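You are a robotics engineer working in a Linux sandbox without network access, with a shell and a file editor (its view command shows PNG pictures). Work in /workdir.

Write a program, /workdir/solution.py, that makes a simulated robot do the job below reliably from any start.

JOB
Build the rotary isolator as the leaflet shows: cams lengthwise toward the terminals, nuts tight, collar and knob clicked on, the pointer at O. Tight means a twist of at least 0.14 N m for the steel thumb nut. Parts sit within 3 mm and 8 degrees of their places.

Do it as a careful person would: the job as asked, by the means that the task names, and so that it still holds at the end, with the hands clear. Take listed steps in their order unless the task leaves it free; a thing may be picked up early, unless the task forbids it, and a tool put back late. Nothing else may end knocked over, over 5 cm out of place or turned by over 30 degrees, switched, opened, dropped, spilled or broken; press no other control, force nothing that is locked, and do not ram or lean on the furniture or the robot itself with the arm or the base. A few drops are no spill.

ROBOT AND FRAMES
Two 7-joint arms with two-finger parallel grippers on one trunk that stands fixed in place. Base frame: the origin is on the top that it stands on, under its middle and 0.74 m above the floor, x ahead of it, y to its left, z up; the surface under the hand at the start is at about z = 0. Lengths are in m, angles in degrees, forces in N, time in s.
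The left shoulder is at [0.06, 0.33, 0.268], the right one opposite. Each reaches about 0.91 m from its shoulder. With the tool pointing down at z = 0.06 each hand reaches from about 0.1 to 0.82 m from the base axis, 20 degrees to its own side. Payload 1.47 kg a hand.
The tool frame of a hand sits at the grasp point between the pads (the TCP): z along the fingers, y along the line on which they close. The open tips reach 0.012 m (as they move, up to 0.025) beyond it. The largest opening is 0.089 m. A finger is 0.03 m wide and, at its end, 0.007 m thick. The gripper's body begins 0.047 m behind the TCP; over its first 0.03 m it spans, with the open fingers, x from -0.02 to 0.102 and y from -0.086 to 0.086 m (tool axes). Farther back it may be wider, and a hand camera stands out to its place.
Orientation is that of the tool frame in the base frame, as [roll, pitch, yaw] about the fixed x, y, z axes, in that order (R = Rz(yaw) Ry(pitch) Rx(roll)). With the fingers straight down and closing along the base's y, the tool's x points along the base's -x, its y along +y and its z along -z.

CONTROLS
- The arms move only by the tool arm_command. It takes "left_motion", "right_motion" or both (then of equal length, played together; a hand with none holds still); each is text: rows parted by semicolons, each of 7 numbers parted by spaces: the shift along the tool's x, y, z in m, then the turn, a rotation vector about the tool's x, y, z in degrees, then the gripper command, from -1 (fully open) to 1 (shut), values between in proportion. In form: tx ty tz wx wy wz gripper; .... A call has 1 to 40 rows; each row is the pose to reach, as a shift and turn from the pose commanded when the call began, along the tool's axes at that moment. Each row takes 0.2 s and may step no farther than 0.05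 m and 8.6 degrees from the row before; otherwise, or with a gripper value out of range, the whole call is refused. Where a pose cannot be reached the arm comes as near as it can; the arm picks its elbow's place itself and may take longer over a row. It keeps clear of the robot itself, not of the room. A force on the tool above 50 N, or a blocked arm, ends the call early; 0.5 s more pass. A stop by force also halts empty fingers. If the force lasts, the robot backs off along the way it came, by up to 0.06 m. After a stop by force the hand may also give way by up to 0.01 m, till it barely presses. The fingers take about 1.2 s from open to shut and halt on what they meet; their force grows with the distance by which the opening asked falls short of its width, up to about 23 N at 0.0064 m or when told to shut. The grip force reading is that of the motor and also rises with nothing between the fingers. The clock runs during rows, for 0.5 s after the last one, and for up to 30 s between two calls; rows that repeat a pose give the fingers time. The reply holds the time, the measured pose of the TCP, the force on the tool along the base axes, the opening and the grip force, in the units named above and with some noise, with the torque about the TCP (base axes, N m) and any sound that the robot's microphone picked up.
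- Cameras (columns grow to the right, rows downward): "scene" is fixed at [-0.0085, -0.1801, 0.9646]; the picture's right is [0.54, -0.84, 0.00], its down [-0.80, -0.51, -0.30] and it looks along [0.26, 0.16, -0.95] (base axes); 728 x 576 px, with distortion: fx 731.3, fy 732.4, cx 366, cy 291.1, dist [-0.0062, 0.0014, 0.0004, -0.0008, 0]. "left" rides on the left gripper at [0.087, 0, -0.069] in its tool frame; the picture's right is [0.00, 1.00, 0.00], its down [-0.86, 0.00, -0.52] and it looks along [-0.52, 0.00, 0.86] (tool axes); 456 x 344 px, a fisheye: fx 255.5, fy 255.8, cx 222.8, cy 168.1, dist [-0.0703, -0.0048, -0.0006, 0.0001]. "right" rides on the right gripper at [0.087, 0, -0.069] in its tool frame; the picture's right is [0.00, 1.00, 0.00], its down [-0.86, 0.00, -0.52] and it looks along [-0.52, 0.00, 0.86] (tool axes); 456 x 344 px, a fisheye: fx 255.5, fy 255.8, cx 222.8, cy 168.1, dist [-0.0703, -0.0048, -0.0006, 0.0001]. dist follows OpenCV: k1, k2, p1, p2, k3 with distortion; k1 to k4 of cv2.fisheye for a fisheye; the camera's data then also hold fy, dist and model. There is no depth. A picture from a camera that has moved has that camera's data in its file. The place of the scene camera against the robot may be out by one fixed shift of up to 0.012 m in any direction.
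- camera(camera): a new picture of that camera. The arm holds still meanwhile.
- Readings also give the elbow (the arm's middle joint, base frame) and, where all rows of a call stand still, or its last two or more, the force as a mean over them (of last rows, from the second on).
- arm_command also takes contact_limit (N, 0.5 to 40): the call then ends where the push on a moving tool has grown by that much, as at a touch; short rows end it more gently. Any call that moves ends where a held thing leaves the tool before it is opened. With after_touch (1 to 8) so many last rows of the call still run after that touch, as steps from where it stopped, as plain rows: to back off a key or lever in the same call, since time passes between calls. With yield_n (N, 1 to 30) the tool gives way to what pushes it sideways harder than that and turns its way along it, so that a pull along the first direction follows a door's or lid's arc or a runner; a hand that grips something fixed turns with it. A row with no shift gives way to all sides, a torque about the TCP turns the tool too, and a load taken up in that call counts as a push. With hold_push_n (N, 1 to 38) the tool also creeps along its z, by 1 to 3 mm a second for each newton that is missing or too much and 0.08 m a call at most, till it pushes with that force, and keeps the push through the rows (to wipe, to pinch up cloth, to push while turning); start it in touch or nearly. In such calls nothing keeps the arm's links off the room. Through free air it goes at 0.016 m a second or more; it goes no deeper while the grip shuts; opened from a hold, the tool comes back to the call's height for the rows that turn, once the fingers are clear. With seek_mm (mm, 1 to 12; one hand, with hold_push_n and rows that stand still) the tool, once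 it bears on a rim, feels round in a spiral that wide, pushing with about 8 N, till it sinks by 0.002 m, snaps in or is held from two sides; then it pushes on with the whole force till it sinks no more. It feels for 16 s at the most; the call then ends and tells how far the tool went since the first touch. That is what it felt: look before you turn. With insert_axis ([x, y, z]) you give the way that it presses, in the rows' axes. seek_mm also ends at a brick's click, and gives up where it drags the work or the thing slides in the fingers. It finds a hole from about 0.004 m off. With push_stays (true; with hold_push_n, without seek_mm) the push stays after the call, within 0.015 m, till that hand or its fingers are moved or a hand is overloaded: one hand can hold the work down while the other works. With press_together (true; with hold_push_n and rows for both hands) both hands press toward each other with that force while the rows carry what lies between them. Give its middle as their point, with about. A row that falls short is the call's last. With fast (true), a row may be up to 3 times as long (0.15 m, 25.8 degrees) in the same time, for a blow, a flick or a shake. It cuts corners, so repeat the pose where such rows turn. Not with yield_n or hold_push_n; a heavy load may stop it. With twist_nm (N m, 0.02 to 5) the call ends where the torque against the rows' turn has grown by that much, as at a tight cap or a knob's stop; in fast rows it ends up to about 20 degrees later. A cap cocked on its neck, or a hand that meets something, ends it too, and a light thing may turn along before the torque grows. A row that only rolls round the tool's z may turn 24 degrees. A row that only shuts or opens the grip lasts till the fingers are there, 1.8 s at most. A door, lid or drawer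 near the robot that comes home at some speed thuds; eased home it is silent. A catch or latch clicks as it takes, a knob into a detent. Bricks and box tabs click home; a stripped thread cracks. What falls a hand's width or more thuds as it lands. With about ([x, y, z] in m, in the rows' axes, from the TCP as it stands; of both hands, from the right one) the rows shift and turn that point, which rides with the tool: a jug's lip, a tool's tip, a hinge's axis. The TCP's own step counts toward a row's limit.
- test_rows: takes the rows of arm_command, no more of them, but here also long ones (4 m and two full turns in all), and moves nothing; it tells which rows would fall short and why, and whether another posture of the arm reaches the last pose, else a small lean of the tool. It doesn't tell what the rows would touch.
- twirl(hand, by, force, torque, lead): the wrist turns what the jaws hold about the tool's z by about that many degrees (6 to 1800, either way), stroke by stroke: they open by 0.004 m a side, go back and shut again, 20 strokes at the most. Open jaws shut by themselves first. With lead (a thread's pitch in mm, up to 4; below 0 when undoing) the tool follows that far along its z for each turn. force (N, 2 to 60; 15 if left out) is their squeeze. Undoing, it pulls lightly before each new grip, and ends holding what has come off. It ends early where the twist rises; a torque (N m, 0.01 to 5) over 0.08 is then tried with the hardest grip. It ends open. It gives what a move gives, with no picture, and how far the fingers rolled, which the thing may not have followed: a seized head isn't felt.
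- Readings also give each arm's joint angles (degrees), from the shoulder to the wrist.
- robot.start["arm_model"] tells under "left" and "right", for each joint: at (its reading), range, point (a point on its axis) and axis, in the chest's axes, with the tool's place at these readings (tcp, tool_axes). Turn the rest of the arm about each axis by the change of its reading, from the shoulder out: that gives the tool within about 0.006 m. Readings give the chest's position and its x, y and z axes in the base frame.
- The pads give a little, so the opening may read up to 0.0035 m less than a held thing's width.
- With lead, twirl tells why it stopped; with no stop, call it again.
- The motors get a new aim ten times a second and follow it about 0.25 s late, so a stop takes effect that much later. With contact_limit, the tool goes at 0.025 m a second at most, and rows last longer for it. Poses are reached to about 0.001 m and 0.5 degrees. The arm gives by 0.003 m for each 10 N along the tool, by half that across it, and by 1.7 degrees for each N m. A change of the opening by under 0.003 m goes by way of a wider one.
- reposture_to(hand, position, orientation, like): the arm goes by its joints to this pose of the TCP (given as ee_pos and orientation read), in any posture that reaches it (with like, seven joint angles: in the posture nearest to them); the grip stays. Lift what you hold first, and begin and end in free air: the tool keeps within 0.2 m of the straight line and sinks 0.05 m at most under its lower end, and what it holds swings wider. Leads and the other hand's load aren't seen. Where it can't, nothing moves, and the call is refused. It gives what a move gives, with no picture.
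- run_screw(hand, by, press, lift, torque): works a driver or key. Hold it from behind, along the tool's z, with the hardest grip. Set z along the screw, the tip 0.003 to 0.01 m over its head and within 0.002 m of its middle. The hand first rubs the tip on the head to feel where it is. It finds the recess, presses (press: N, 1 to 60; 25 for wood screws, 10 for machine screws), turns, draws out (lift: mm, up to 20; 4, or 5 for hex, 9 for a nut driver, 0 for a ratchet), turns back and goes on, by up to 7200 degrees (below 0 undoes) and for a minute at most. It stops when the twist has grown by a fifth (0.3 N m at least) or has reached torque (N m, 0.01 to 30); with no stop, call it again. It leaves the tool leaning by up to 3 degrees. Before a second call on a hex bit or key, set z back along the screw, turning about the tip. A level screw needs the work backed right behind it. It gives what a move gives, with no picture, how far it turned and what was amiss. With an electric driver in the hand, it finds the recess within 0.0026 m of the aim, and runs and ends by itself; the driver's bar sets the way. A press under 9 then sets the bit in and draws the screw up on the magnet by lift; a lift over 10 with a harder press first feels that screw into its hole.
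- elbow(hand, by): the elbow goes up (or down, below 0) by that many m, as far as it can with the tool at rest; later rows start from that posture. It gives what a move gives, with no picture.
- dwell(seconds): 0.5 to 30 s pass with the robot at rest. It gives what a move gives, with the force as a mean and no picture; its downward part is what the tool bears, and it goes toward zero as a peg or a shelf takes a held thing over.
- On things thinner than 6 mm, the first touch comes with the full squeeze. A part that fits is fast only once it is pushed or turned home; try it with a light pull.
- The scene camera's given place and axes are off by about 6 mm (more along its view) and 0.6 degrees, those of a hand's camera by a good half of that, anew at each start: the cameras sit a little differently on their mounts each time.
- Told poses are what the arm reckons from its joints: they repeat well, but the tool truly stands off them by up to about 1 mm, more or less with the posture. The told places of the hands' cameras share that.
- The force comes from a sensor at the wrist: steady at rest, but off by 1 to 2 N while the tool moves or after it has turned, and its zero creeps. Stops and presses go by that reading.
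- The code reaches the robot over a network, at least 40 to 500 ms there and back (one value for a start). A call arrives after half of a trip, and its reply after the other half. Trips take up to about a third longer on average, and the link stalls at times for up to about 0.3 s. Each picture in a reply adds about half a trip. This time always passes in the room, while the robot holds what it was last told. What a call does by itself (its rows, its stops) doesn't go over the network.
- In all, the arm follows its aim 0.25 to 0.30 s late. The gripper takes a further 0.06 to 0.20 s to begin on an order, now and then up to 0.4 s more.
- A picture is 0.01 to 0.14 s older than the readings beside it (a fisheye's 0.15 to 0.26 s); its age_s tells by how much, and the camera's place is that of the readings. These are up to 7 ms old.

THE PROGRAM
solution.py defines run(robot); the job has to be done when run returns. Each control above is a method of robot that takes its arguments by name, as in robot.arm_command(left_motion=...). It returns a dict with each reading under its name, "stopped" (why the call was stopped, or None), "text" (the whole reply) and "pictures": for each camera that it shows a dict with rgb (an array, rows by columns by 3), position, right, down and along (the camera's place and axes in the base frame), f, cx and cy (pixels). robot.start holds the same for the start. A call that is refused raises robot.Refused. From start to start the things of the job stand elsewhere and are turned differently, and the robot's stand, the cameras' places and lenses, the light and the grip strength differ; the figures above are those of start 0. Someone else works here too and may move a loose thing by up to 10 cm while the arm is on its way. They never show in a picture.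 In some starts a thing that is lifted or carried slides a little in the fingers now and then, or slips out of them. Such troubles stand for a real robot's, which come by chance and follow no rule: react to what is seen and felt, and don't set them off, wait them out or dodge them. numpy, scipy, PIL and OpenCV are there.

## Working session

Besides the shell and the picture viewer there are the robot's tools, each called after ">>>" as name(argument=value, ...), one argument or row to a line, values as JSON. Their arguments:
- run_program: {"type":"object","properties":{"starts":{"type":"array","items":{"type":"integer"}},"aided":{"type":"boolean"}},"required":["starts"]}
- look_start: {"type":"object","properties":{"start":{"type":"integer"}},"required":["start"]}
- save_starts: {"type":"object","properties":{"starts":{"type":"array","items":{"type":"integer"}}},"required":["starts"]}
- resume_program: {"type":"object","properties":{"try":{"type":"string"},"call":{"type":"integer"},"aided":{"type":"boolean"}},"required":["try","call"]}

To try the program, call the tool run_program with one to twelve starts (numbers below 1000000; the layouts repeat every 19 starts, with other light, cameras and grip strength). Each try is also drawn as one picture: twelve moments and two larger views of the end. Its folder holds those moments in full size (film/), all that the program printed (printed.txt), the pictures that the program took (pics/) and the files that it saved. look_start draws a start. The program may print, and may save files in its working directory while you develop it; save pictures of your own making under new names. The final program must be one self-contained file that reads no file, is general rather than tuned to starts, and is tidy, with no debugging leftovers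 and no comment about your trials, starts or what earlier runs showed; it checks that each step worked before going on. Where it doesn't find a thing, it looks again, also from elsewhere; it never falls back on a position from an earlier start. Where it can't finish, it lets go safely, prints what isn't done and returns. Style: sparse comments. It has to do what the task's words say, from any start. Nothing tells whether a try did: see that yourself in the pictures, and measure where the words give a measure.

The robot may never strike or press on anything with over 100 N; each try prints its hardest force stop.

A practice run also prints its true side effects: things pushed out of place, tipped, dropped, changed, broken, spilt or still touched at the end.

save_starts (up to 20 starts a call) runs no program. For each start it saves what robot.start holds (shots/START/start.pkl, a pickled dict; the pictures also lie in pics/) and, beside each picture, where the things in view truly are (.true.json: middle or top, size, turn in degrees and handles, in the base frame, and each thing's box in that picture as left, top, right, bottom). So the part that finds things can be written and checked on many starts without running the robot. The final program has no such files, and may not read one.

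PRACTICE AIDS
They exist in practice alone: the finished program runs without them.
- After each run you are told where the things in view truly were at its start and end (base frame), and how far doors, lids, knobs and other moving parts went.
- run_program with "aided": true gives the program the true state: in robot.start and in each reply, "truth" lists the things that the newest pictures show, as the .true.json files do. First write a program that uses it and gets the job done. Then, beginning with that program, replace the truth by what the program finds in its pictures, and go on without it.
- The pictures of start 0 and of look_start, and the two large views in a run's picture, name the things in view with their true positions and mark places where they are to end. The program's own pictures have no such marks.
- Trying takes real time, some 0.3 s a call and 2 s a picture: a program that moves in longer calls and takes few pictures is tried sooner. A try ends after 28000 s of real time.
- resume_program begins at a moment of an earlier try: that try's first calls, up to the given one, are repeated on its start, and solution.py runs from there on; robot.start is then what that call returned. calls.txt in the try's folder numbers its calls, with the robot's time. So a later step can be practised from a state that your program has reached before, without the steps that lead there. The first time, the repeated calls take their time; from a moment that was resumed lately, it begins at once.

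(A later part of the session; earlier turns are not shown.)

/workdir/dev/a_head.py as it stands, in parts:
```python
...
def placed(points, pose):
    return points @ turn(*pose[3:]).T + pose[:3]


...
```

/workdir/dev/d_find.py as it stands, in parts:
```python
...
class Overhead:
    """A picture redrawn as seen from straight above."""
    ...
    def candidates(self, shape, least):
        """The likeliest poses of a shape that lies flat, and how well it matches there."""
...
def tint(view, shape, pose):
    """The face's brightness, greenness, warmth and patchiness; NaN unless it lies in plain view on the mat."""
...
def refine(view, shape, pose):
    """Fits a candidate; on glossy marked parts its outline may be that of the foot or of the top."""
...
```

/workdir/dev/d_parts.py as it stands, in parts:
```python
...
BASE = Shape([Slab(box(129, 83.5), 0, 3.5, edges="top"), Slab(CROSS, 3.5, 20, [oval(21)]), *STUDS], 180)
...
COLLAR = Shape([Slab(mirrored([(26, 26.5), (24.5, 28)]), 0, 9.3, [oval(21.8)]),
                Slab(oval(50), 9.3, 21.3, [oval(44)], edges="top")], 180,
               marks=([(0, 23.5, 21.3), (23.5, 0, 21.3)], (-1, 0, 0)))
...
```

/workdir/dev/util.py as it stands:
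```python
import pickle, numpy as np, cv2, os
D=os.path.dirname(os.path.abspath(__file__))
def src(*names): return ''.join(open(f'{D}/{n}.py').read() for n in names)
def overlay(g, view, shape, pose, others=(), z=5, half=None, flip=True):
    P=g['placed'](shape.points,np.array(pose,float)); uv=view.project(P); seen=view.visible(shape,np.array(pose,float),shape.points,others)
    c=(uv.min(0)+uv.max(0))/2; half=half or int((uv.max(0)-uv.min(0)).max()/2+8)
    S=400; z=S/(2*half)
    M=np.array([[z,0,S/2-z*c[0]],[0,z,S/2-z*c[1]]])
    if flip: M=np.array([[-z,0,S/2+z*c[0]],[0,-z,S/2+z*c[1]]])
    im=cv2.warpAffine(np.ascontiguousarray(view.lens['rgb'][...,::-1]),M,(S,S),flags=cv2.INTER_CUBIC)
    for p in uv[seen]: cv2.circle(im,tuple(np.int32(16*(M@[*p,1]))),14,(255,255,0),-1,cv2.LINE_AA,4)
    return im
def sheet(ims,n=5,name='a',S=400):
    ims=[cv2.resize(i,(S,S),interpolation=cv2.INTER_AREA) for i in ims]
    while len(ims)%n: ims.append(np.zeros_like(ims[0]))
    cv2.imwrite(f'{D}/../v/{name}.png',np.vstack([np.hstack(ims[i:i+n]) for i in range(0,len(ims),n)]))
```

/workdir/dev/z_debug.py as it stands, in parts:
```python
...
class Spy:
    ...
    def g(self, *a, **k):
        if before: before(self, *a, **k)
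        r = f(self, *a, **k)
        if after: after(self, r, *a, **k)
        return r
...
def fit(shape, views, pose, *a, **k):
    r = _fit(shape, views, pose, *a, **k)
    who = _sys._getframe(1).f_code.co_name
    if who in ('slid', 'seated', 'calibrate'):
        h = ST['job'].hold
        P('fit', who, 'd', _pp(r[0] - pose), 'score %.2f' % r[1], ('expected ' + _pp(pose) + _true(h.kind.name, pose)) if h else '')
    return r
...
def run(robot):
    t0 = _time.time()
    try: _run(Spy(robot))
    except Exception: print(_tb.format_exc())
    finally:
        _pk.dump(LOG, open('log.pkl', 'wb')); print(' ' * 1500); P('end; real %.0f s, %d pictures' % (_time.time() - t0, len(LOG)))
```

```bash
cd /workdir; sed -i "s/print(' ' \* 1500); //" dev/z_debug.py; cut -c1-420 runs/015_start14/printed.txt | grep -v "^ *$" | head -105 | cut -c1-400; echo; sed -n 1,30p runs/015_start8/printed.txt | cut -c1-250 | grep -E "TOUCH|insert|release"
```

```text
[29 42] fit calibrate d [1.13 1.05 0.  ] [-0.6  0.   0. ] score 0.82 
[29 42] base left [324.41  19.26   0.  ] [269.7   0.    0. ] mount [ 0.57  3.7  -4.72 -3.38 -1.39  6.03]
[58 99] fit calibrate d [0.58 0.17 0.  ] [0.3 0.  0. ] score 0.80 
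[58 99] base right [324.99  19.43   0.  ] [270.   0.   0.] mount [-2.63  1.9   5.81  6.8   5.09 -0.47]
[58 99] loose black wafer 155,149,124 q1.65; bush 252,149,0 q1.69; brown wafer 319,221,93 q1.63; grey wafer 199,38,6 q1.63; cam 98,-116,140 q1.90; nut 269,-83,0 q1.85; cam 209,-103,30 q1.83; nut 292,-288,0 q1.53; top plate 423,-21,87 q1.80; collar 412,-181,302 q1.37; spindle 414,-96,-0 q1.57; cam 361,-104,41 q1.82; knob 421,-313,166 q1.34
[59 99] plan spindle right (0, 0, 0, 8) lean 0 [414.26 -96.03  74.87] [-0.  0.] room 23 
[67 127] take spindle [414.83 -94.88   4.  ] [-0.6  0.   0. ] gap 0.0081 offset [-0.37 -0.26 71.3 ] truth [415. -95.] z[0.004, 0.088] yaw -90.0 tilt 0
[68 129] == insert spindle [324.99  19.43   8.  ] [360.   0.   0.]
[70 131] fit slid d [-0.71 -0.24  0.1 ] [-0.1 -0.  -0.7] score 0.80 expected [324.95  19.41 111.8 ] [-0.   0.4 -0.1]truth [325.  19.] z[0.112, 0.196] yaw -90.0 tilt 0
[73 137] release spindle [325.16  19.84   8.2 ] [-0.   0.1  0.3] F [ 0.5  0.4 -0.2]
[77 140] plan cam right (0, 0, 90, 18.5) lean 0 [  97.64 -115.97   30.1 ] [410.3   0. ] room 60 
[85 153] take cam [  98.51 -116.39    0.  ] [139.8   0.    0. ] gap 0.0183 offset [ 0.07  0.16 30.2 ] truth [  98. -116.] z[0.0, 0.014] yaw 140.0 tilt 0
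[86 155] == insert cam [324.99  19.43  20.  ] [450.   0.   0.]
[88 158] fit slid d [-0.2  -0.04 -0.17] [ 0.6 -2.3 -2.1] score 0.67 expected [325.57  19.34 114.6 ] [89.9 -0.1  0.5]truth [325.  20.] z[0.114, 0.128] yaw 90.0 tilt 0
[91 166] release cam [324.91  19.85  26.8 ] [90.   0.2  0.1] F [ 0.2  0.  -0.1]
[97 176] plan brown wafer left (0, 0, 0, 54) lean 0 [319.11 221.    27.07] [273.   0.] room 46 
[105 189] take brown wafer [319.11 220.61  -0.  ] [-266.9    0.     0. ] gap 0.0539 offset [ 0.14  0.   27.1 ] truth [319. 221.] z[0.0, 0.014] yaw 93.0 tilt 0
[106 191] == insert brown wafer [324.41  19.26  20.  ] [449.7   0.    0. ]
[108 194] fit slid d [-0.   -0.03  0.  ] [-0.3  0.1  0.1] score 0.75 expected [324.    18.96 116.9 ] [89.6  0.  -0.1]truth [324.  20.] z[0.117, 0.132] yaw 90.0 tilt 0
[113 205] release brown wafer [324.8   19.11  20.1 ] [89.7  0.  -0.2] F [ 0.5 -0.3 -0.2]
[118 213] plan cam right (0, 0, 90, 18.5) lean 0 [ 209.83 -103.24   30.1 ] [119.6   0. ] room 20 
[126 225] take cam [ 209.58 -102.97   -0.  ] [28.6  0.   0. ] gap 0.0183 offset [ 0.04 -0.11 30.2 ] truth [ 210. -103.] z[0.0, 0.014] yaw 29.0 tilt 0
[127 227] == insert cam [324.99  19.43  34.  ] [270.   0.   0.]
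[129 231] fit slid d [-0.29 -0.01 -0.34] [0.6 1.9 1.7] score 0.69 expected [325.88  18.75 114.4 ] [-90.   -0.1   0.1]truth [326.  19.] z[0.114, 0.128] yaw -90.0 tilt 0
[132 239] release cam [325.24  20.01  33.8 ] [-90.4   0.2   0.4] F [-0.3 -0.2  0.1]
[137 248] plan black wafer left (0, 0, 0, 54) lean 0 [154.71 148.99  27.07] [304.2   0. ] room 39 
[144 259] arm_command {'contact_limit': 5} at [155.5 149.3  42. ] F [-0.2, -0.1, -0.1] T [0.02, -0.03, 0.0] gap 0.0688 | stopped: - | left hand out of reach, approached as far as the arm can: row 1 (row 1: the arm would meet the robot's body; short by 0.003 m and 0.0 degrees)
[147 264] GRAB FAILED black wafer
[151 269] plan black wafer right (0, 0, 0, 54) lean 0 [155.49 149.29  27.07] [303.9   0. ] room 38 
[159 285] take black wafer [155.25 150.18  -0.  ] [-236.1    0.     0. ] gap 0.0539 offset [ 0.  -0.  26.6] truth [155. 150.] z[0.0, 0.014] yaw -56.0 tilt 0
[160 287] == insert black wafer [324.99  19.43  34.  ] [270.   0.   0.]
[162 292] fit slid d [ 0.34 -0.37 -0.22] [-0.  -0.1  0.7] score 0.56 expected [324.85  19.   118.3 ] [-90.1  -0.1   0.2]truth [325.  19.] z[0.118, 0.133] yaw 90.0 tilt 0
[165 299] release black wafer [325.19  19.45  34.2 ] [-90.1   0.2   0.3] F [ 0.1  0.1 -0.5]
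[169 303] plan cam right (0, 0, 130, 23) lean 0 [ 362.53 -103.24   30.04] [353.8   0. ] room 16 FETCH
[175 314] GRAB FAILED cam
[175 314] SEARCH right (0.36, 0.06, 0.22, 180, 10)
[176 314] SEARCH right (0.44, 0.14, 0.2, 180, 5)
[177 314] SEARCH right (0.22, 0.06, 0.22, -160, 10)
[182 320] plan cam right (0, 0, 90, 18.5) lean 0 [ 320.52 -163.5    30.1 ] [128.4   0. ] room 28 
[190 336] take cam [ 321.67 -162.42    0.  ] [39.3  0.   0. ] gap 0.0183 offset [ 0.36 -0.11 30.5 ] truth [ 322. -162.] z[0.0, 0.014] yaw 39.0 tilt 0
[191 338] == insert cam [324.99  19.43  48.  ] [270.   0.   0.]
[193 342] fit slid d [-0.   -0.26 -0.57] [0.7 2.4 1.4] score 0.66 expected [325.12  19.61 114.  ] [-90.    0.3   0.2]truth [325.  20.] z[0.034, 0.048] yaw -90.0 tilt 0
[196 350] release cam [325.06  19.82  48.5 ] [-89.9  -0.    0.6] F [0.1 0.1 0.1]
[201 358] plan grey wafer left (0, 0, 0, 54) lean 0 [198.37  37.11  27.07] [186.3   0. ] room 39 
[209 371] take grey wafer [198.38  36.29  -0.  ] [-354.    0.    0.] gap 0.0539 offset [ 0.17 -0.05 26.9 ] truth [199.  36.] z[0.0, 0.014] yaw -174.0 tilt 0
[210 373] == insert grey wafer [324.41  19.26  48.  ] [449.7   0.    0. ]
[212 377] fit slid d [-0.22 -0.63 -0.22] [-0.3  0.3  0.1] score 0.73 expected [324.45  20.34 117.8 ] [89.9 -0.1  0.3]truth [324.  21.] z[0.118, 0.132] yaw -90.0 tilt 0
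[215 383] release grey wafer [324.7   19.69  48.3 ] [89.8 -0.   0.2] F [ 0.2  0.4 -0.5]
[220 391] plan top plate right (0, 31, 90, 54) lean 0 [392.56 -18.24  24.07] [357.1   0. ] room 8 FETCH
[228 405] take top plate [423.93 -20.07   0.  ] [-272.6    0.     0. ] gap 0.0539 offset [30.46  0.09 23.9 ] truth [424. -20.] z[0.0, 0.008] yaw -92.0 tilt 0
[232 414] arm_command {'contact_limit': 3} at [158.6 -82.9  23.8] F [-0.3, 0.0, -0.3] T [-0.01, -0.05, 0.01] gap 0.0539 | stopped: stopped in row 12 (right hand): TOUCH; line | 
[232 414] release top plate [169.88 -54.61  -0.1 ] [158.2   0.   -0.3] F [-0.3  0.  -0.3]
[235 418] plan top plate right (0, 0, 0, 54) lean 0 [169.88 -54.61  24.07] [158.2   0. ] room 44 
[243 431] take top plate [170.02 -54.95   0.  ] [158.3   0.    0. ] gap 0.0539 offset [ 0.37 -0.   23.8 ] truth [170. -55.] z[0.0, 0.008] yaw -22.0 tilt 0
[244 433] == insert top plate [324.99  19.43  62.  ] [450.   0.   0.]
[246 436] fit slid d [ 0.56 -0.25 -0.18] [-0.4  0.1 -0.1] score 0.74 expected [325.72  19.49 121.8 ] [90.1 -0.3  0.3]truth [326.  20.] z[0.121, 0.13] yaw -90.0 tilt 0
[249 442] release top plate [325.3   19.61  62.4 ] [90.1 -0.   0. ] F [ 0.1 -0.3 -0.7]
[255 451] plan bush left (0, 0, 0, 22) lean 0 [253.38 150.    33.56] [345.   0.] room 19 
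[263 463] take bush [253.27 150.08   0.  ] [-360.    0.    0.] gap 0.0217 offset [ 0.13  0.18 33.6 ] truth [253. 150.] z[0.0, 0.015] yaw 102.0 tilt 0
[264 465] == insert bush [324.41  19.26  62.  ] [-75.3   0.    0. ]
[266 468] fit slid d [-0.12  0.18 -0.02] [ 0.   0.2 -0.3] score 0.76 expected [324.14  18.87 111.8 ] [-75.2  -0.1  -0.1]truth [324.  19.] z[0.112, 0.127] yaw 26.0 tilt 0
[270 476] release bush [324.32  19.99  62.7 ] [-75.6  -0.3   0.2] F [-0.1  0.  -0.1]
[276 485] plan nut right (0, 0, 0, 22) lean 0 [268.5  -83.66  30.06] [0. 0.] room 11 
[284 497] take nut [269.59 -83.7    0.  ] [0.2 0.  0. ] gap 0.0217 offset [ 0.34 -0.05 29.7 ] truth [270. -84.] z[0.0, 0.014] yaw -27.0 tilt 0
[285 499] == insert nut [324.99 -18.57  70.  ] [450.   0.   0.]
[287 503] fit slid d [ 0.43 -1.19 -0.17] [ 0.   0.1 -1.3] score 0.68 expected [325.65 -18.25 115.5 ] [89.8  0.1 -0.3]truth [326. -18.] z[0.116, 0.13] yaw 63.0 tilt 1
[289 507] arm_command {'contact_limit': 3} at [324.8 -18.2 105.4] F [-1.3, 0.1, 1.8] T [0.06, 0.03, -0.02] gap 0.0217 | stopped: stopped in row 7 (right hand): TOUCH; line | 
[290 570] twirl {'hand': 'right', 'by': 1800, 'lead': 1.0, 'torque': 0.2} at [324.9 -18.1 102.2] F [-0.1, -1.3, 0.6] T [0.15, 0.01, 0.05] gap 0.0335 | stopped: - | fingers rolled: 1140.0 / strokes: 7
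[291 640] twirl {'hand': 'right', 'by': 1800, 'lead': 1.0, 'torque': 0.2} at [324.6 -18.2  99.6] F [-0.1, -0.6, 0.3] T [0.07, 0.0, 0.03] gap 0.0329 | stopped: - | fingers rolled: 1060.0 / strokes: 7
[292 661] twirl {'hand': 'right', 'by': 1800, 'lead': 1.0, 'torque': 0.2} at [324.6 -18.4  99.2] F [0.6, 0.2, -0.4] T [0.0, 0.08, -0.01] gap 0.0329 | stopped: the twist at the wrist rose to the torque asked for | fingers rolled: 1.0 / strokes: 2 / stopped: the twist at the wrist rose to the torque asked for
[292 661] release nut [325.01 -17.93  69.51] [63.5 -0.3 -0.6] F [ 0.6  0.2 -0.4]
[296 664] plan nut right (0, 0, 0, 22) lean 0 [ 294.56 -289.4    30.06] [15.  0.] room 46 
[304 677] take nut [ 294.64 -290.57    0.  ] [-0.3  0.   0. ] gap 0.022 offset [-0.32  0.   29.6 ] truth [ 295. -291.] z[0.0, 0.014] yaw -47.0 tilt 0
[305 678] == insert nut [325.    57.43  70.  ] [435.   0.   0.]
[307 682] fit slid d [ 0.41 -1.15 -0.1 ] [ 0.   0.8 -1.3] score 0.57 expected [323.45  58.07 114.5 ] [75.3  0.   0.3]truth [324.  58.] z[0.114, 0.129] yaw 29.0 tilt 0
[311 689] arm_command {'contact_limit': 3} at [324.8  57.9 106. ] F [0.4, 0.4, 0.3] T [-0.06, 0.03, 0.01] gap 0.022 | stopped: stopped in row 7 (right hand): TOUCH; line | 
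[312 751] twirl {'hand': 'right', 'by': 1800, 'lead': 1.0, 'torque': 0.2} at [324.7  58.1 103.4] F [-0.4, -0.1, 0.3] T [0.0, -0.05, 0.02] gap 0.0329 | stopped: - | fingers rolled: 1090.0 / strokes: 7
[313 812] twirl {'hand': 'right', 'by': 1800, 'lead': 1.0, 'torque': 0.2} at [324.7  58.5 100.4] F [-0.1, 0.2, 0.1] T [-0.03, -0.01, 0.01] gap 0.0329 | stopped: - | fingers rolled: 900.0 / strokes: 6
[314 836] twirl {'hand': 'right', 'by': 1800, 'lead': 1.0, 'torque': 0.2} at [324.2  58.2  99.7] F [0.5, 0.9, -0.5] T [-0.09, 0.05, -0.04] gap 0.0329 | stopped: the twist at the wrist rose to the torque asked for | fingers rolled: 146.0 / strokes: 3 / stopped: the twist at the wrist rose to the torque asked for
[314 836] release nut [324.51  58.3   70.1 ] [-71.2   0.8  -0.5] F [ 0.5  0.9 -0.5]
[318 840] plan collar right (0, 0, 0, 56) lean 0 [ 413.52 -179.99   24.71] [301.6   0. ] room 8 
[320 843] GRAB FAILED collar
[320 843] SEARCH right (0.44, 0.14, 0.2, 180, 5)
[321 843] SEARCH right (0.33, 0.25, 0.24, -90, 5)
[325 850] plan collar right (0, 0, 0, 56) lean 0 [ 412.95 -179.93   24.71] [301.5   0. ] room 8 
[327 857] GRAB FAILED collar
[327 857] SEARCH right (0.44, 0.14, 0.2, 180, 5)
[328 857] SEARCH right (0.33, 0.25, 0.24, -90, 5)
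[332 864] plan collar right (0, 0, 0, 56) lean 0 [ 412.93 -180.16   24.71] [301.4   0. ] room 9 
[334 871] GRAB FAILED collar
[334 871] SEARCH right (0.44, 0.14, 0.2, 180, 5)
[335 871] SEARCH right (0.33, 0.25, 0.24, -90, 5)
[339 877] plan collar right (0, 0, 0, 56) lean 0 [ 412.94 -179.59   24.71] [301.5   0. ] room 8 
[341 884] GRAB FAILED collar
[341 884] SEARCH right (0.44, 0.14, 0.2, 180, 5)
[342 884] SEARCH right (0.33, 0.25, 0.24, -90, 5)
[346 891] plan collar right (0, 0, 0, 56) lean 0 [ 412.9  -179.67   24.71] [301.3   0. ] room 8 
[348 898] GRAB FAILED collar
[348 898] SEARCH right (0.44, 0.14, 0.2, 180, 5)
[349 898] SEARCH right (0.33, 0.25, 0.24, -90, 5)
[353 905] plan collar right (0, 0, 0, 56) lean 0 [ 412.95 -179.76   24.71] [301.4   0. ] room 8 
[355 912] GRAB FAILED collar
[355 912] SEARCH right (0.44, 0.14, 0.2, 180, 5)
[356 912] SEARCH right (0.33, 0.25, 0.24, -90, 5)
[360 918] plan collar right (0, 0, 0, 56) lean 0 [ 412.8  -179.92   24.71] [301.3   0. ] room 9 

[68 122] == insert spindle [326.07 -29.17   8.  ] [360.5   0.    0. ]
[73 130] release spindle [326.04 -28.97   8.7 ] [ 0.8  0.1 -0.1] F [-0.9  0.  -0.1]
[86 146] == insert cam [326.07 -29.17  20.  ] [450.5   0.    0. ]
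[91 157] release cam [325.91 -29.4   25.8 ] [90.2 -0.  -0.2] F [ 0.5  0.  -0.4]
[109 185] arm_command {'contact_limit': 3} at [320.3 258.1  26.8] F [-0.1, -0.1, 0.5] T [0.0, 0.0, 0.0] gap 0.054 | stopped: stopped in row 11 (left hand): TOUCH; line | 
[109 185] release brown wafer [349.79 250.08  -0.2 ] [74.7  0.   0. ] F [-0.1 -0.1  0.5]
[121 202] == insert brown wafer [326.05 -30.07  20.  ] [449.9   0.    0. ]
[126 210] arm_command {'contact_limit': 10} at [325.4 -30.   94.1] F [-1.0, 0.9, 0.6] T [0.01, 0.02, 0.01] gap 0.054 | stopped: stopped in row 3 (left hand): TOUCH; line | 
[127 212] arm_command {'contact_limit': 10} at [325.3 -30.2  93.7] F [-0.8, 0.5, -0.4] T [-0.01, 0.02, -0.02] gap 0.054 | stopped: stopped in row 2 (left hand): TOUCH; line | 
```

```bash
cd /workdir/dev; cat >> util.py <<'EOF'
def load(run): return pickle.load(open(f'{D}/../runs/{run}/log.pkl','rb'))
def mkview(g,l,mount=None): return g['View'](l['pic'],l['at'],l['axes'],l['gap'],l['mount'] if mount is None else mount)
def raw(l): return np.ascontiguousarray(l['pic']['rgb'][::-1,::-1,::-1])
EOF
cat > t7.py <<'EOF'
from util import *
exec(src('a_head','b_shapes','c_view','d_parts','d_find'))
np.set_printoptions(suppress=True,precision=2,linewidth=200)
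for run in ('015_start8','013_start8','015_start14','013_start14'):
  L=load(run)
  for arm in ('left','right'):
    m=np.zeros(6); V=[mkview(globals(),l,m) for l in L if l['tag']=='calibrate' and l['arm']==arm]
    hub=[t for l in L for t in l['truth'] if 'hub' in t['name']][0]['centre']
    p,s=fit(BASE,V,[*hub[:2],0,-90,0,0],(.01,.01,0,3,0,0),(8,5,3,2,1.5,1.5),mount=m)
    q,s2=fit(BASE,V,p,(.01,.01,0,3,1,1),(2,1.5,1.5),mount=m)
    print(run,arm,(p[:2]-hub[:2])*1000,round(s,2),'| tilted',(q[:2]-hub[:2])*1000,q[3:],round(s2,2),'axis at 90',(placed(np.array([0,0,.09]),q)[:2]-hub[:2])*1000)
L=load('015_start14')
l=[l for l in L if l['step']==11 and l['tag']=='grab'][1]; v=mkview(globals(),l)
o=Overhead(v,(.413,-.18),.1)
for p,c in o.candidates(COLLAR,.3):
    q,s=refine(v,COLLAR,p); print(p,c,tint(v,COLLAR,p),q,s,tint(v,COLLAR,q))
e=[l for l in L if l['tag']=='build']
sheet([raw(l),overlay(globals(),v,COLLAR,[.413,-.18,0,-58,0,0]),raw(e[1]),raw(e[6]),raw(e[8]),raw(e[10])],3,'a',480)
EOF
python3 t7.py
```

```text
015_start8 left [ 1.05 -0.07] 0.83 | tilted [ 1.08 -0.07] [-90.11   0.2   -0.06] 0.83 axis at 90 [0.77 0.02]
015_start8 right [1.07 0.83] 0.84 | tilted [1.09 0.82] [-89.47   0.12   0.02] 0.85 axis at 90 [0.89 0.78]
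013_start8 left [ 1.01 -0.22] 0.79 | tilted [ 1.12 -0.22] [-90.12   0.36   0.07] 0.8 axis at 90 [ 0.56 -0.33]
013_start8 right [1.1  0.88] 0.84 | tilted [1.12 0.89] [-89.94   0.12  -0.06] 0.84 axis at 90 [0.93 0.98]
015_start14 left [-0.59 -0.74] 0.82 | tilted [-0.61 -0.72] [-90.35  -0.17  -0.07] 0.83 axis at 90 [-0.35 -0.6 ]
015_start14 right [-0.01 -0.56] 0.8 | tilted [-0.03 -0.59] [-90.02  -0.12  -0.26] 0.8 axis at 90 [ 0.16 -0.18]
013_start14 left [-0.4  -0.66] 0.8 | tilted [-0.39 -0.65] [-90.19   0.13   0.06] 0.8 axis at 90 [-0.6  -0.74]
013_start14 right [ 0.11 -0.51] 0.79 | tilted [ 0.09 -0.51] [-90.08  -0.13  -0.03] 0.79 axis at 90 [ 0.3  -0.46]
[  0.41  -0.18   0.   120.     0.     0.  ] 0.9215927 [ 0.01 -0.2   0.75  0.42] [  0.41  -0.18   0.   301.45   0.     0.  ] 0.7497399307460766 [ 0.03 -0.2   0.75  0.29]
[  0.5   -0.15   0.   170.     0.     0.  ] 0.40800482 [ 0.18 -0.14  0.11  0.07] [  0.5   -0.15   0.   352.48   0.     0.  ] 0.2937413748316461 [ 0.16 -0.14  0.11  0.07]
[ 0.41 -0.09  0.    0.    0.    0.  ] 0.34484947 [-0.19 -0.08  0.68  0.7 ] [  0.41  -0.09   0.   181.73   0.     0.  ] 0.19422439969467012 [-0.2  -0.06  0.63  0.65]
```

View /workdir/v/a.png

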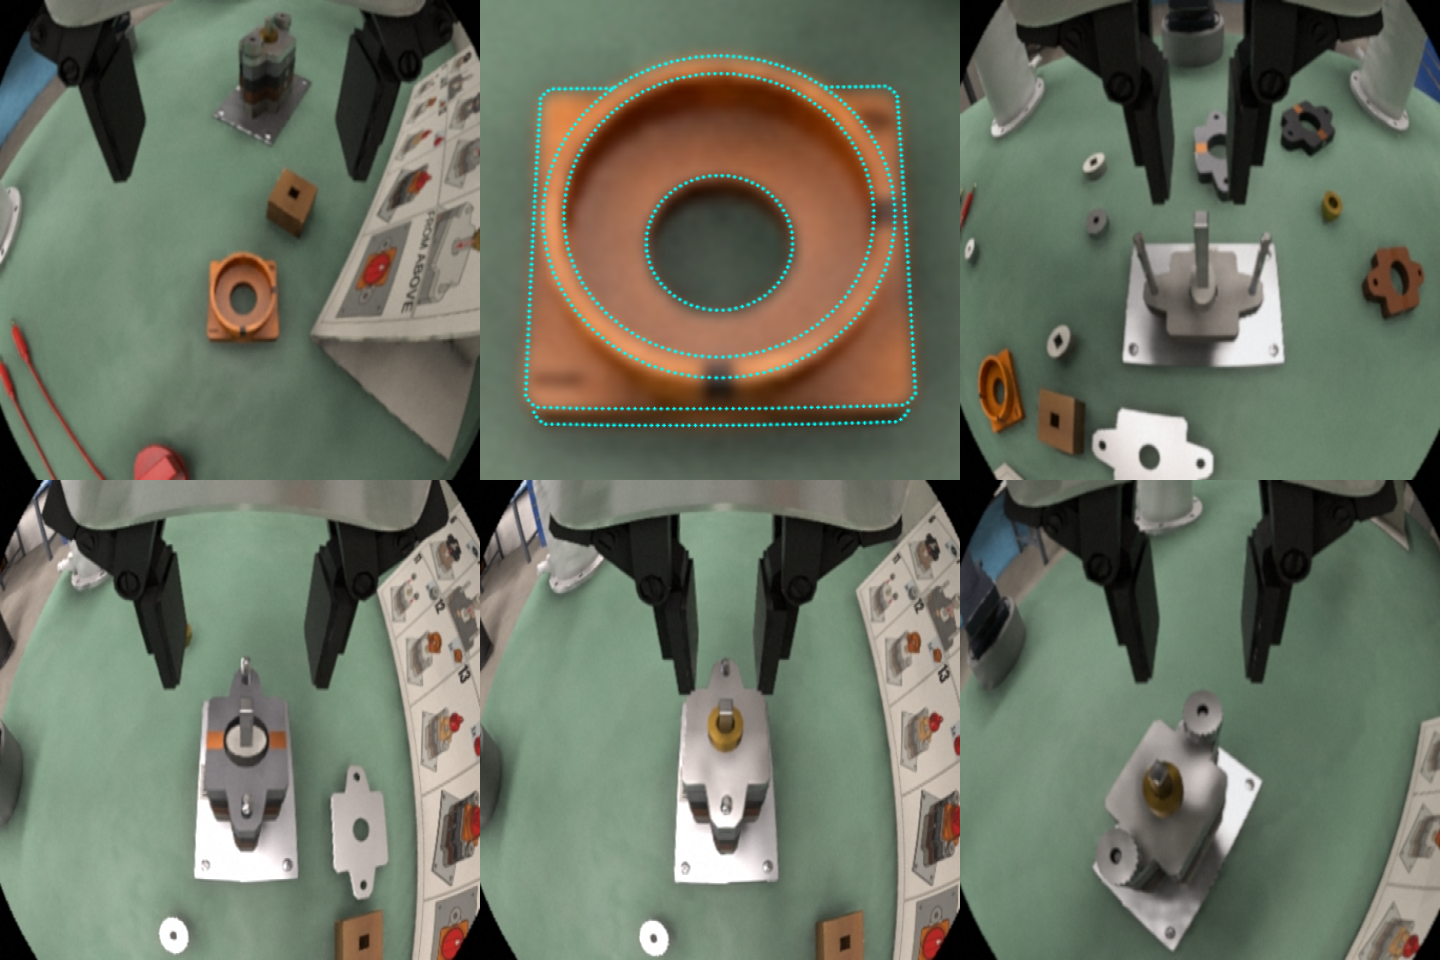

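```bash
cd /workdir/dev; ls -la; wc -l *.py; cat mk.sh; cat a_head.py b_shapes.py
```

```text
total 156
drwxr-xr-x 2 agent agent  4096 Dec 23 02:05 .
drwxr-xr-x 8 agent agent  4096 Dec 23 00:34 ..
-rw-r--r-- 1 agent agent  1129 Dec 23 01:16 a_head.py
-rw-r--r-- 1 agent agent  4245 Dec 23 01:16 b_shapes.py
-rw-r--r-- 1 agent agent  7174 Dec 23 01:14 c_view.py
-rw-r--r-- 1 agent agent  1354 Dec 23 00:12 cam0.py
-rw-r--r-- 1 agent agent  8753 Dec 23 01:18 d_find.py
-rw-r--r-- 1 agent agent  3297 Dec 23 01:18 d_parts.py
-rw-r--r-- 1 agent agent  6906 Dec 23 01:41 e_arm.py
-rw-r--r-- 1 agent agent 16333 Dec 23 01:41 f_job.py
-rw-r--r-- 1 agent agent  1641 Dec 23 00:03 lib0.py
-rw-r--r-- 1 agent agent  3537 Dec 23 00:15 lib1.py
-rw-r--r-- 1 agent agent   293 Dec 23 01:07 m012.pkl
-rw-r--r-- 1 agent agent   478 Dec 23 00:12 m1.py
-rw-r--r-- 1 agent agent   669 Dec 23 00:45 m2.py
-rw-r--r-- 1 agent agent  1051 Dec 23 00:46 m3.py
-rw-r--r-- 1 agent agent   985 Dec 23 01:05 m4.py
-rw-r--r-- 1 agent agent   867 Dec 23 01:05 m5.py
-rw-r--r-- 1 agent agent  2738 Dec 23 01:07 m6.py
-rw-r--r-- 1 agent agent  1409 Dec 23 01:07 m7.py
-rwxr-xr-x 1 agent agent   249 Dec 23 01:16 mk.sh
-rw-r--r-- 1 agent agent   773 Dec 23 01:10 t1.py
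-rw-r--r-- 1 agent agent  1076 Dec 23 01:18 t2.py
-rw-r--r-- 1 agent agent   549 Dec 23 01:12 t3.py
-rw-r--r-- 1 agent agent   950 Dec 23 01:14 t4.py
-rw-r--r-- 1 agent agent   926 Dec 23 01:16 t5.py
-rw-r--r-- 1 agent agent  1960 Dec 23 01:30 t6.py
-rw-r--r-- 1 agent agent  1138 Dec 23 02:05 t7.py
-rw-r--r-- 1 agent agent  1342 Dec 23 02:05 util.py
-rw-r--r-- 1 agent agent  4635 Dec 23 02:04 z_debug.py
   45 a_head.py
   85 b_shapes.py
  138 c_view.py
   24 cam0.py
  167 d_find.py
   57 d_parts.py
  154 e_arm.py
  353 f_job.py
   26 lib0.py
   59 lib1.py
    7 m1.py
   10 m2.py
   19 m3.py
   19 m4.py
   12 m5.py
   35 m6.py
   28 m7.py
   15 t1.py
   22 t2.py
    9 t3.py
   19 t4.py
   12 t5.py
   31 t6.py
   18 t7.py
   19 util.py
   74 z_debug.py
 1457 total
#!/bin/bash
cd /workdir/dev
cat a_head.py b_shapes.py c_view.py d_parts.py d_find.py e_arm.py f_job.py > ../solution.py
[ "$1" = final ] || cat z_debug.py $1 >> ../solution.py
python3 -c "exec(open('../solution.py').read())" && wc -l ../solution.py
"""Builds the rotary isolator, finding the parts with the hand cameras.

Lengths are in metres and angles in degrees unless a name or comment says otherwise.
A part's pose is (x, y, z of its underside, yaw, roll, pitch).
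"""
from itertools import product

import cv2
import numpy as np
from scipy.spatial import cKDTree
from scipy.spatial.transform import Rotation

MM = 0.001
UP = np.array([0.0, 0.0, 1.0])


def wrap(angle, period=360.0):
    return (angle + period / 2) % period - period / 2


def unit(angle):
    return np.array([np.cos(np.radians(angle)), np.sin(np.radians(angle)), 0.0])


def bearing(vector):
    return np.degrees(np.arctan2(vector[1], vector[0]))


def distance(a, b):
    return float(np.hypot(a[0] - b[0], a[1] - b[1]))


def turn(yaw, roll=0.0, pitch=0.0):
    return Rotation.from_euler("xyz", [roll, pitch, yaw], degrees=True).as_matrix()


def placed(points, pose):
    return points @ turn(*pose[3:]).T + pose[:3]


def finger_reach(gap):
    """How far the fingertips stand beyond the TCP: they swing forward as they close."""
    return np.sqrt(0.055 ** 2 - (gap / 2 - 0.009) ** 2) - 0.0299


# ---------------------------------------------------------------- shapes (drawn in mm)

def oval(width, length=None, at=(0, 0)):
    a = np.linspace(0, 2 * np.pi, 48, endpoint=False)
    return np.c_[width / 2 * np.cos(a), (length or width) / 2 * np.sin(a)] + at


def mirrored(quarter):
    q = np.array(quarter, float)
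    return np.vstack([q, q[::-1] * [-1, 1], -q, q[::-1] * [1, -1]])


def box(width, length):
    return mirrored([(width / 2, length / 2)])


def along(loop, step):
    """Evenly spaced points on a closed outline, and its direction at each."""
    closed = np.vstack([loop, loop[:1]])
    run = np.r_[0, np.cumsum(np.linalg.norm(np.diff(closed, axis=0), axis=1))]
    count = max(12, 4 * int(run[-1] / step / 4))
    s = (np.arange(count) + 0.5) / count * run[-1]
    points = np.c_[np.interp(s, run, closed[:, 0]), np.interp(s, run, closed[:, 1])]
    side = np.diff(closed, axis=0)[np.searchsorted(run, s) - 1]
    return points, side / np.linalg.norm(side, axis=1, keepdims=True)


class Slab:
    """An outline with holes, extruded between two heights; `edges` names those that show."""
    GRAIN, HALF = 0.25 * MM, 300

    def __init__(self, outline, foot, top, holes=(), edges="top foot"):
        self.loops = [np.array(loop, float) * MM for loop in (outline, *holes)]
        self.foot, self.top, self.edges = foot * MM, top * MM, edges
        mask = np.zeros((2 * self.HALF + 1,) * 2, np.uint8)
        cv2.fillPoly(mask, [np.int32(16 * (loop / self.GRAIN + self.HALF)) for loop in self.loops], 1, shift=4)
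        self.depth = self.GRAIN * (cv2.distanceTransform(mask, cv2.DIST_L2, 5)
                                   - cv2.distanceTransform(1 - mask, cv2.DIST_L2, 5))

    def inside(self, points):
        """How far points lie inside the outline; negative outside."""
        cell = np.clip(np.rint(points[..., :2] / self.GRAIN).astype(int) + self.HALF, 0, 2 * self.HALF)
        return self.depth[cell[..., 1], cell[..., 0]]

    def hides(self, points, eye):
        low = np.maximum(points[:, 2] + 0.5 * MM, self.foot)
        levels = low[:, None] + np.linspace(0, 1, 24) * (self.top - low)[:, None]
        ray = eye - points
        crossings = points[:, None] + ((levels - points[:, 2:]) / ray[:, 2:])[..., None] * ray[:, None]
        return (low < self.top) & (self.inside(crossings).max(axis=1) > 0.5 * MM)


class Shape:
    """Stacked slabs. `period` is the turn that leaves the first one the same, 0 if it is round.

    `marks` are painted spots that tell its way round, with the colour weights that pick them out.
    """

    def __init__(self, slabs, period, marks=None):
        self.slabs, self.face, self.period, self.marks = slabs, slabs[0], period, marks
        self.height = max(slab.top for slab in slabs)
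        self.radius = max(np.linalg.norm(slab.loops[0], axis=1).max() for slab in slabs)
        rims = [(loop, slab.top) for slab in slabs if "top" in slab.edges for loop in slab.loops]
        tops = len(rims)
        rims += [(slab.loops[0], slab.foot) for slab in slabs if "foot" in slab.edges]
        traced = [(*along(loop, max(0.8 * MM, self.radius / 40)), z) for loop, z in rims]
        self.points = np.vstack([np.c_[p, np.full(len(p), z)] for p, _, z in traced])
        self.tangents = np.vstack([np.c_[t, np.zeros(len(t))] for _, t, _ in traced])
        self.worth = np.concatenate([np.full(len(p), 1 if i < tops else 0.4) for i, (p, _, _) in enumerate(traced)])
        self.hull = np.vstack([np.c_[p, np.full(len(p), slab.top)]
                               for slab in slabs for p in along(slab.loops[0], 3 * MM)[:1]])
        grid = np.mgrid[-1:1:45j, -1:1:45j].reshape(2, -1).T * self.radius
        grid = grid[self.face.inside(grid) > 1.4 * MM]
        self.face_points = np.c_[grid, np.full(len(grid), self.face.top)]

    def covers(self, points, pose, margin):
        local = (points - pose[:3]) @ turn(*pose[3:])
        return (self.face.inside(local) > -margin) | (np.linalg.norm(local[..., :2], axis=-1) < 16 * MM)

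    def hides(self, points, pose, eye):
        back = turn(*pose[3:])
        points, eye = (points - pose[:3]) @ back, (eye - pose[:3]) @ back
        return np.any([slab.hides(points, eye) for slab in self.slabs], axis=0)
```

```bash
cd /workdir/dev; cat c_view.py d_parts.py
```

```text
# ---------------------------------------------------------------- pictures

class View:
    """A hand camera's picture. `mount` corrects the camera's given place (m) and axes (rad)."""

    def __init__(self, picture, tool_at, tool_axes, gap, mount):
        self.lens = picture
        self.tool_at, self.tool_axes, self.gap = tool_at, tool_axes, gap
        self.rgb = cv2.GaussianBlur(np.float32(picture["rgb"]), (0, 0), 0.6)
        u, _, vt = np.linalg.svd(np.array([picture["right"], picture["down"], picture["along"]], float).T)
        self.given_axes, self.given_eye = u @ vt, np.array(picture["position"], float)
        self.remount(mount)
        hues = chroma(self.rgb[::4, ::4]).reshape(-1, 2)
        hues = hues[(np.abs(hues[:, 1]) < 0.3) & (self.rgb[::4, ::4, 1].ravel() > 40)]
        self.mat = np.median(hues[hues[:, 0] > np.percentile(hues[:, 0], 90) - 0.08], axis=0)

    def foreign(self, colours):
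        """0 for the colour of the mat, 1 for any other."""
        away = np.linalg.norm((chroma(colours) - self.mat) * [1, 0.35], axis=-1)
        return np.clip((away - 0.06) / 0.07, 0, 1)

    def remount(self, mount):
        self.eye = self.given_eye + self.given_axes @ mount[:3]
        self.axes = self.given_axes @ Rotation.from_rotvec(mount[3:]).as_matrix()

    def project(self, points):
        q = (points - self.eye) @ self.axes
        off_axis = np.hypot(q[..., 0], q[..., 1]) + 1e-12
        angle = np.minimum(np.arctan2(off_axis, q[..., 2]), 1.5)
        scale = angle * np.polyval([*self.lens["dist"][3::-1], 1], angle ** 2) / off_axis
        return np.stack([self.lens["cx"] + self.lens["f"] * scale * q[..., 0],
                         self.lens["cy"] + self.lens["fy"] * scale * q[..., 1]], axis=-1)

    def sample(self, pixels):
        grid = np.float32(pixels).reshape(len(pixels), -1, 2)
        colours = cv2.remap(self.rgb, grid, None, cv2.INTER_CUBIC, borderMode=cv2.BORDER_REPLICATE)
        return colours.reshape(*pixels.shape[:-1], 3)

    def shows(self, points):
        """Which points lie in the picture and are not behind the hand itself."""
        pixels = self.project(points)
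        rows, columns = self.rgb.shape[:2]
        seen = ((pixels > 4) & (pixels < [columns - 5, rows - 5])).all(axis=-1)
        seen &= np.hypot(pixels[..., 0] - self.lens["cx"], pixels[..., 1] - self.lens["cy"]) < 0.87 * self.lens["f"]
        p = (points - self.tool_at) @ self.tool_axes
        eye = (self.eye - self.tool_at) @ self.tool_axes
        tip, pad = finger_reach(self.gap), self.gap / 2
        blocks = [((-0.045, -0.1, -0.2), (0.045, 0.1, -0.042))]
        for half, near, far, end in ((0.0165, 0.0003, 0.009, 0.001), (0.0165, 0.0003, 0.015, -0.008),
                                     (0.018, -0.002, 0.021, -0.037), (0.018, 0.0, 0.045, -0.048)):
            blocks += [((-half, pad + near, -0.1), (half, pad + far, tip + end)),
                       ((-half, -pad - far, -0.1), (half, -pad - near, tip + end))]
        step = 1 / (p - eye + 1e-12)
        for low, high in blocks:
            a, b = (low - eye) * step, (high - eye) * step
            enter, leave = np.minimum(a, b).max(axis=-1), np.maximum(a, b).min(axis=-1)
            seen &= ~((enter < leave) & (enter < 1) & (leave > 0))
        return seen

    def visible(self, shape, pose, points, others=()):
        world = placed(points, pose)
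        seen = self.shows(world)
        for blocker, where in ((shape, pose), *others):
            seen &= ~blocker.hides(world, where, self.eye)
        return seen

    def edges(self, points, tangents, reach):
        """The strongest colour step within `reach` pixels across each edge point."""
        pixels = self.project(points)
        side = self.project(points + 0.1 * MM * tangents) - pixels
        side /= np.linalg.norm(side, axis=1, keepdims=True) + 1e-12
        across = side[:, ::-1] * [1, -1]
        s = np.arange(-reach - 1, reach + 1.01, 0.25)
        line = pixels[:, None] + s[:, None] * across[:, None]
        profile = sum(self.sample(line + k * side[:, None]) for k in (-1, 0, 1)) / 3
        steps = profile[:, 4:] - profile[:, :-4]
        steps = np.hypot(np.linalg.norm(steps, axis=2), steps @ [-1.0, 2.0, -1.0])
        steps /= np.sqrt(np.maximum(profile[:, 2:-2].mean(axis=2), 0) / 100 + 0.1)
        s = s[3:-3]
        before, here, after = steps[:, :-2], steps[:, 1:-1], steps[:, 2:]
        peaks = here * ((here >= before) & (here > after)) * np.exp(-0.5 * (s / reach) ** 2)
        row, best = np.arange(len(points)), peaks.argmax(axis=1)
        a, b, c = before[row, best], here[row, best], after[row, best]
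        offset = s[best] + 0.25 * np.clip(0.5 * (a - c) / np.minimum(a - 2 * b + c, -1e-6), -1, 1)
        weight = np.clip((b - 4) / 12, 0, 1) * (peaks[row, best] > 0)
        return pixels + offset[:, None] * across, across, weight


def fit(shape, views, pose, slack, reaches=(4, 2.5, 1.5), others=(), mount=None):
    """Moves a pose (and a camera mount, in place) till the shape's edges lie on those seen.

    `slack` is how far each of the pose's six numbers is expected to be off; 0 holds it.
    Returns the pose and the share of its visible edges that were found.
    """
    slack = np.array([*slack, *([5 * MM] * 3 + [0.01] * 3 if mount is not None else [])], float)
    if not (shape.period or shape.marks):
        slack[3] = 0
    start = np.array([*pose, *(mount if mount is not None else [])], float)
    free = np.flatnonzero(slack)
    found = []

    def unpack(change):
        state = start.copy()
        state[free] += change * slack[free]
        if mount is not None:
            for view in views:
                view.remount(state[6:])
        return state

    def misses(change):
        at = unpack(change)[:6]
        return np.concatenate([((view.project(placed(shape.points[seen], at)) - target) * across).sum(axis=1)
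                               for view, seen, target, across, _ in found])

    change = np.zeros(len(free))
    for reach in reaches:
        at, found = unpack(change)[:6], []
        for view in views:
            seen = view.visible(shape, at, shape.points, others)
            if seen.sum() >= 8:
                tangents = shape.tangents[seen] @ turn(*at[3:]).T
                found.append((view, seen, *view.edges(placed(shape.points[seen], at), tangents, reach)))
        if not found:
            return start[:6], 0.0
        worth = np.concatenate([shape.worth[seen] for _, seen, *_ in found])
        strength = np.concatenate([entry[4] for entry in found])
        for _ in range(4):
            miss = misses(change)
            slope = np.array([(misses(change + 1e-4 * e) - miss) / 1e-4 for e in np.eye(len(free))]).T
            w = worth * strength / (1 + (miss / (0.3 * reach)) ** 2) ** 2
            change -= np.linalg.solve(slope.T @ (slope * w[:, None]) + np.eye(len(free)), slope.T @ (w * miss) + change)
    hits = np.exp(-0.5 * (misses(change) / 0.6) ** 2) * np.minimum(1, 2 * strength)
    state = unpack(change)
    if mount is not None:
        mount[:] = state[6:]
    return state[:6], float(hits @ worth / max(worth.sum(), 0.25 * shape.worth.sum()))


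# ---------------------------------------------------------------- the kit

STUD_SPAN = 38
CROSS = mirrored([(46.8, 5), (42.7, 9.3), (27, 13), (27, 24), (24, 27)])
STUD_HOLES = [oval(6, at=(x, 0)) for x in (-STUD_SPAN, STUD_SPAN)]
STUDS = [Slab(oval(8, at=(x, 0)), 20, 79, edges="") for x in (-STUD_SPAN, STUD_SPAN)]

BASE = Shape([Slab(box(129, 83.5), 0, 3.5, edges="top"), Slab(CROSS, 3.5, 20, [oval(21)]), *STUDS], 180)
STAND = Shape([Slab(box(36, 36), 0, 21.5)], 90)
SPINDLE = Shape([Slab(box(7.7, 7.7), 0, 84)], 90)
SPINDLE_IN_STAND = Shape([STAND.face, Slab(box(7.7, 7.7), 21.5, 88, edges="top")], 90)
CAM = Shape([Slab(oval(18.5, 27), 0, 14.3, [box(7.7, 7.7)])], 180)
WAFER = Shape([Slab(CROSS, 0, 14, [oval(30.7), *STUD_HOLES])], 180)
PLATE = Shape([Slab(CROSS, 0, 8, [oval(16.2), *STUD_HOLES], edges="top")], 180)
BUSH = Shape([Slab(oval(22), 8, 15, [oval(11.3)], edges="top"), Slab(oval(16), 0, 8, edges="")], 0)
NUT = Shape([Slab(oval(22.2), 0, 14, [oval(5.3)], edges="top")], 0)
COLLAR = Shape([Slab(mirrored([(26, 26.5), (24.5, 28)]), 0, 9.3, [oval(21.8)]),
                Slab(oval(50), 9.3, 21.3, [oval(44)], edges="top")], 180,
               marks=([(0, 23.5, 21.3), (23.5, 0, 21.3)], (-1, 0, 0)))
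KNOB = Shape([Slab(oval(43), 0, 11.3),
              Slab([(6.6, -19.5), (6.6, 10.6), (0, 21), (-6.6, 10.6), (-6.6, -19.5)], 11.3, 30.8, edges="top")], 0,
             marks=([(-2, 11, 30.8), (2, 11, 30.8), (0, 15, 30.8)], (0, 0.5, 0.5)))

ANY, NEUTRAL = (-9, 9), (-0.35, 0.35)


class Kind:
    """A kind of part: its colour against the mat, and how it is gripped.

    A grip is (x, y, direction along the pads, width) on the part, in mm, with the tips `tips` mm
    above its underside. The first grip is the one to fit it with; the others only serve to fetch it.
    """

    def __init__(self, name, shape, match, light=ANY, green=ANY, warm=NEUTRAL, patchy=9, tips=5, grips=()):
        self.name, self.shape, self.match = name, shape, match
        self.colour = np.array([light, green, warm, (0, patchy)])
        self.tips, self.grips = tips * MM, grips

    def has_colour(self, colour):
        return bool(((self.colour[:, 0] <= colour) & (colour <= self.colour[:, 1])).all())


CROSS_GRIPS = [(0, 0, 0, 54), (10, 0, 0, 54), (-10, 0, 0, 54), (0, 31, 90, 54), (0, -31, 90, 54)]
KINDS = {kind.name: kind for kind in (
    Kind("base", BASE, 0.6),
    Kind("spindle", SPINDLE_IN_STAND, 0.5, green=(-0.25, 0), warm=(0.4, 1), tips=50, grips=[(0, 0, 0, 8)]),
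    Kind("cam", CAM, 0.72, light=(0.2, 9), grips=[(0, 0, 90, 18.5), (0, 0, 0, 27), (0, 0, 50, 23), (0, 0, 130, 23)]),
    Kind("brown wafer", WAFER, 0.55, green=(-0.4, -0.08), warm=(0.4, 1.15), grips=CROSS_GRIPS),
    Kind("black wafer", WAFER, 0.55, light=(-9, -0.2), grips=CROSS_GRIPS),
    Kind("grey wafer", WAFER, 0.55, light=(-0.2, 9), grips=CROSS_GRIPS),
    Kind("top plate", PLATE, 0.6, patchy=0.25, tips=2, grips=CROSS_GRIPS),
    Kind("bush", BUSH, 0.72, green=(-0.12, 0.5), warm=(0.35, 2.5), tips=8.5, grips=[(0, 0, 0, 22)]),
    Kind("nut", NUT, 0.72, patchy=0.2, grips=[(0, 0, 0, 22)]),
    Kind("collar", COLLAR, 0.45, green=(-0.3, 0.5), warm=(1.1, 9), tips=3, grips=[(0, 0, 0, 56), (0, 0, 90, 52)]),
    Kind("knob", KNOB, 0.45, green=(-9, -0.42), warm=(0.6, 9), tips=15, grips=[(0, -2, 90, 13)]))}
```

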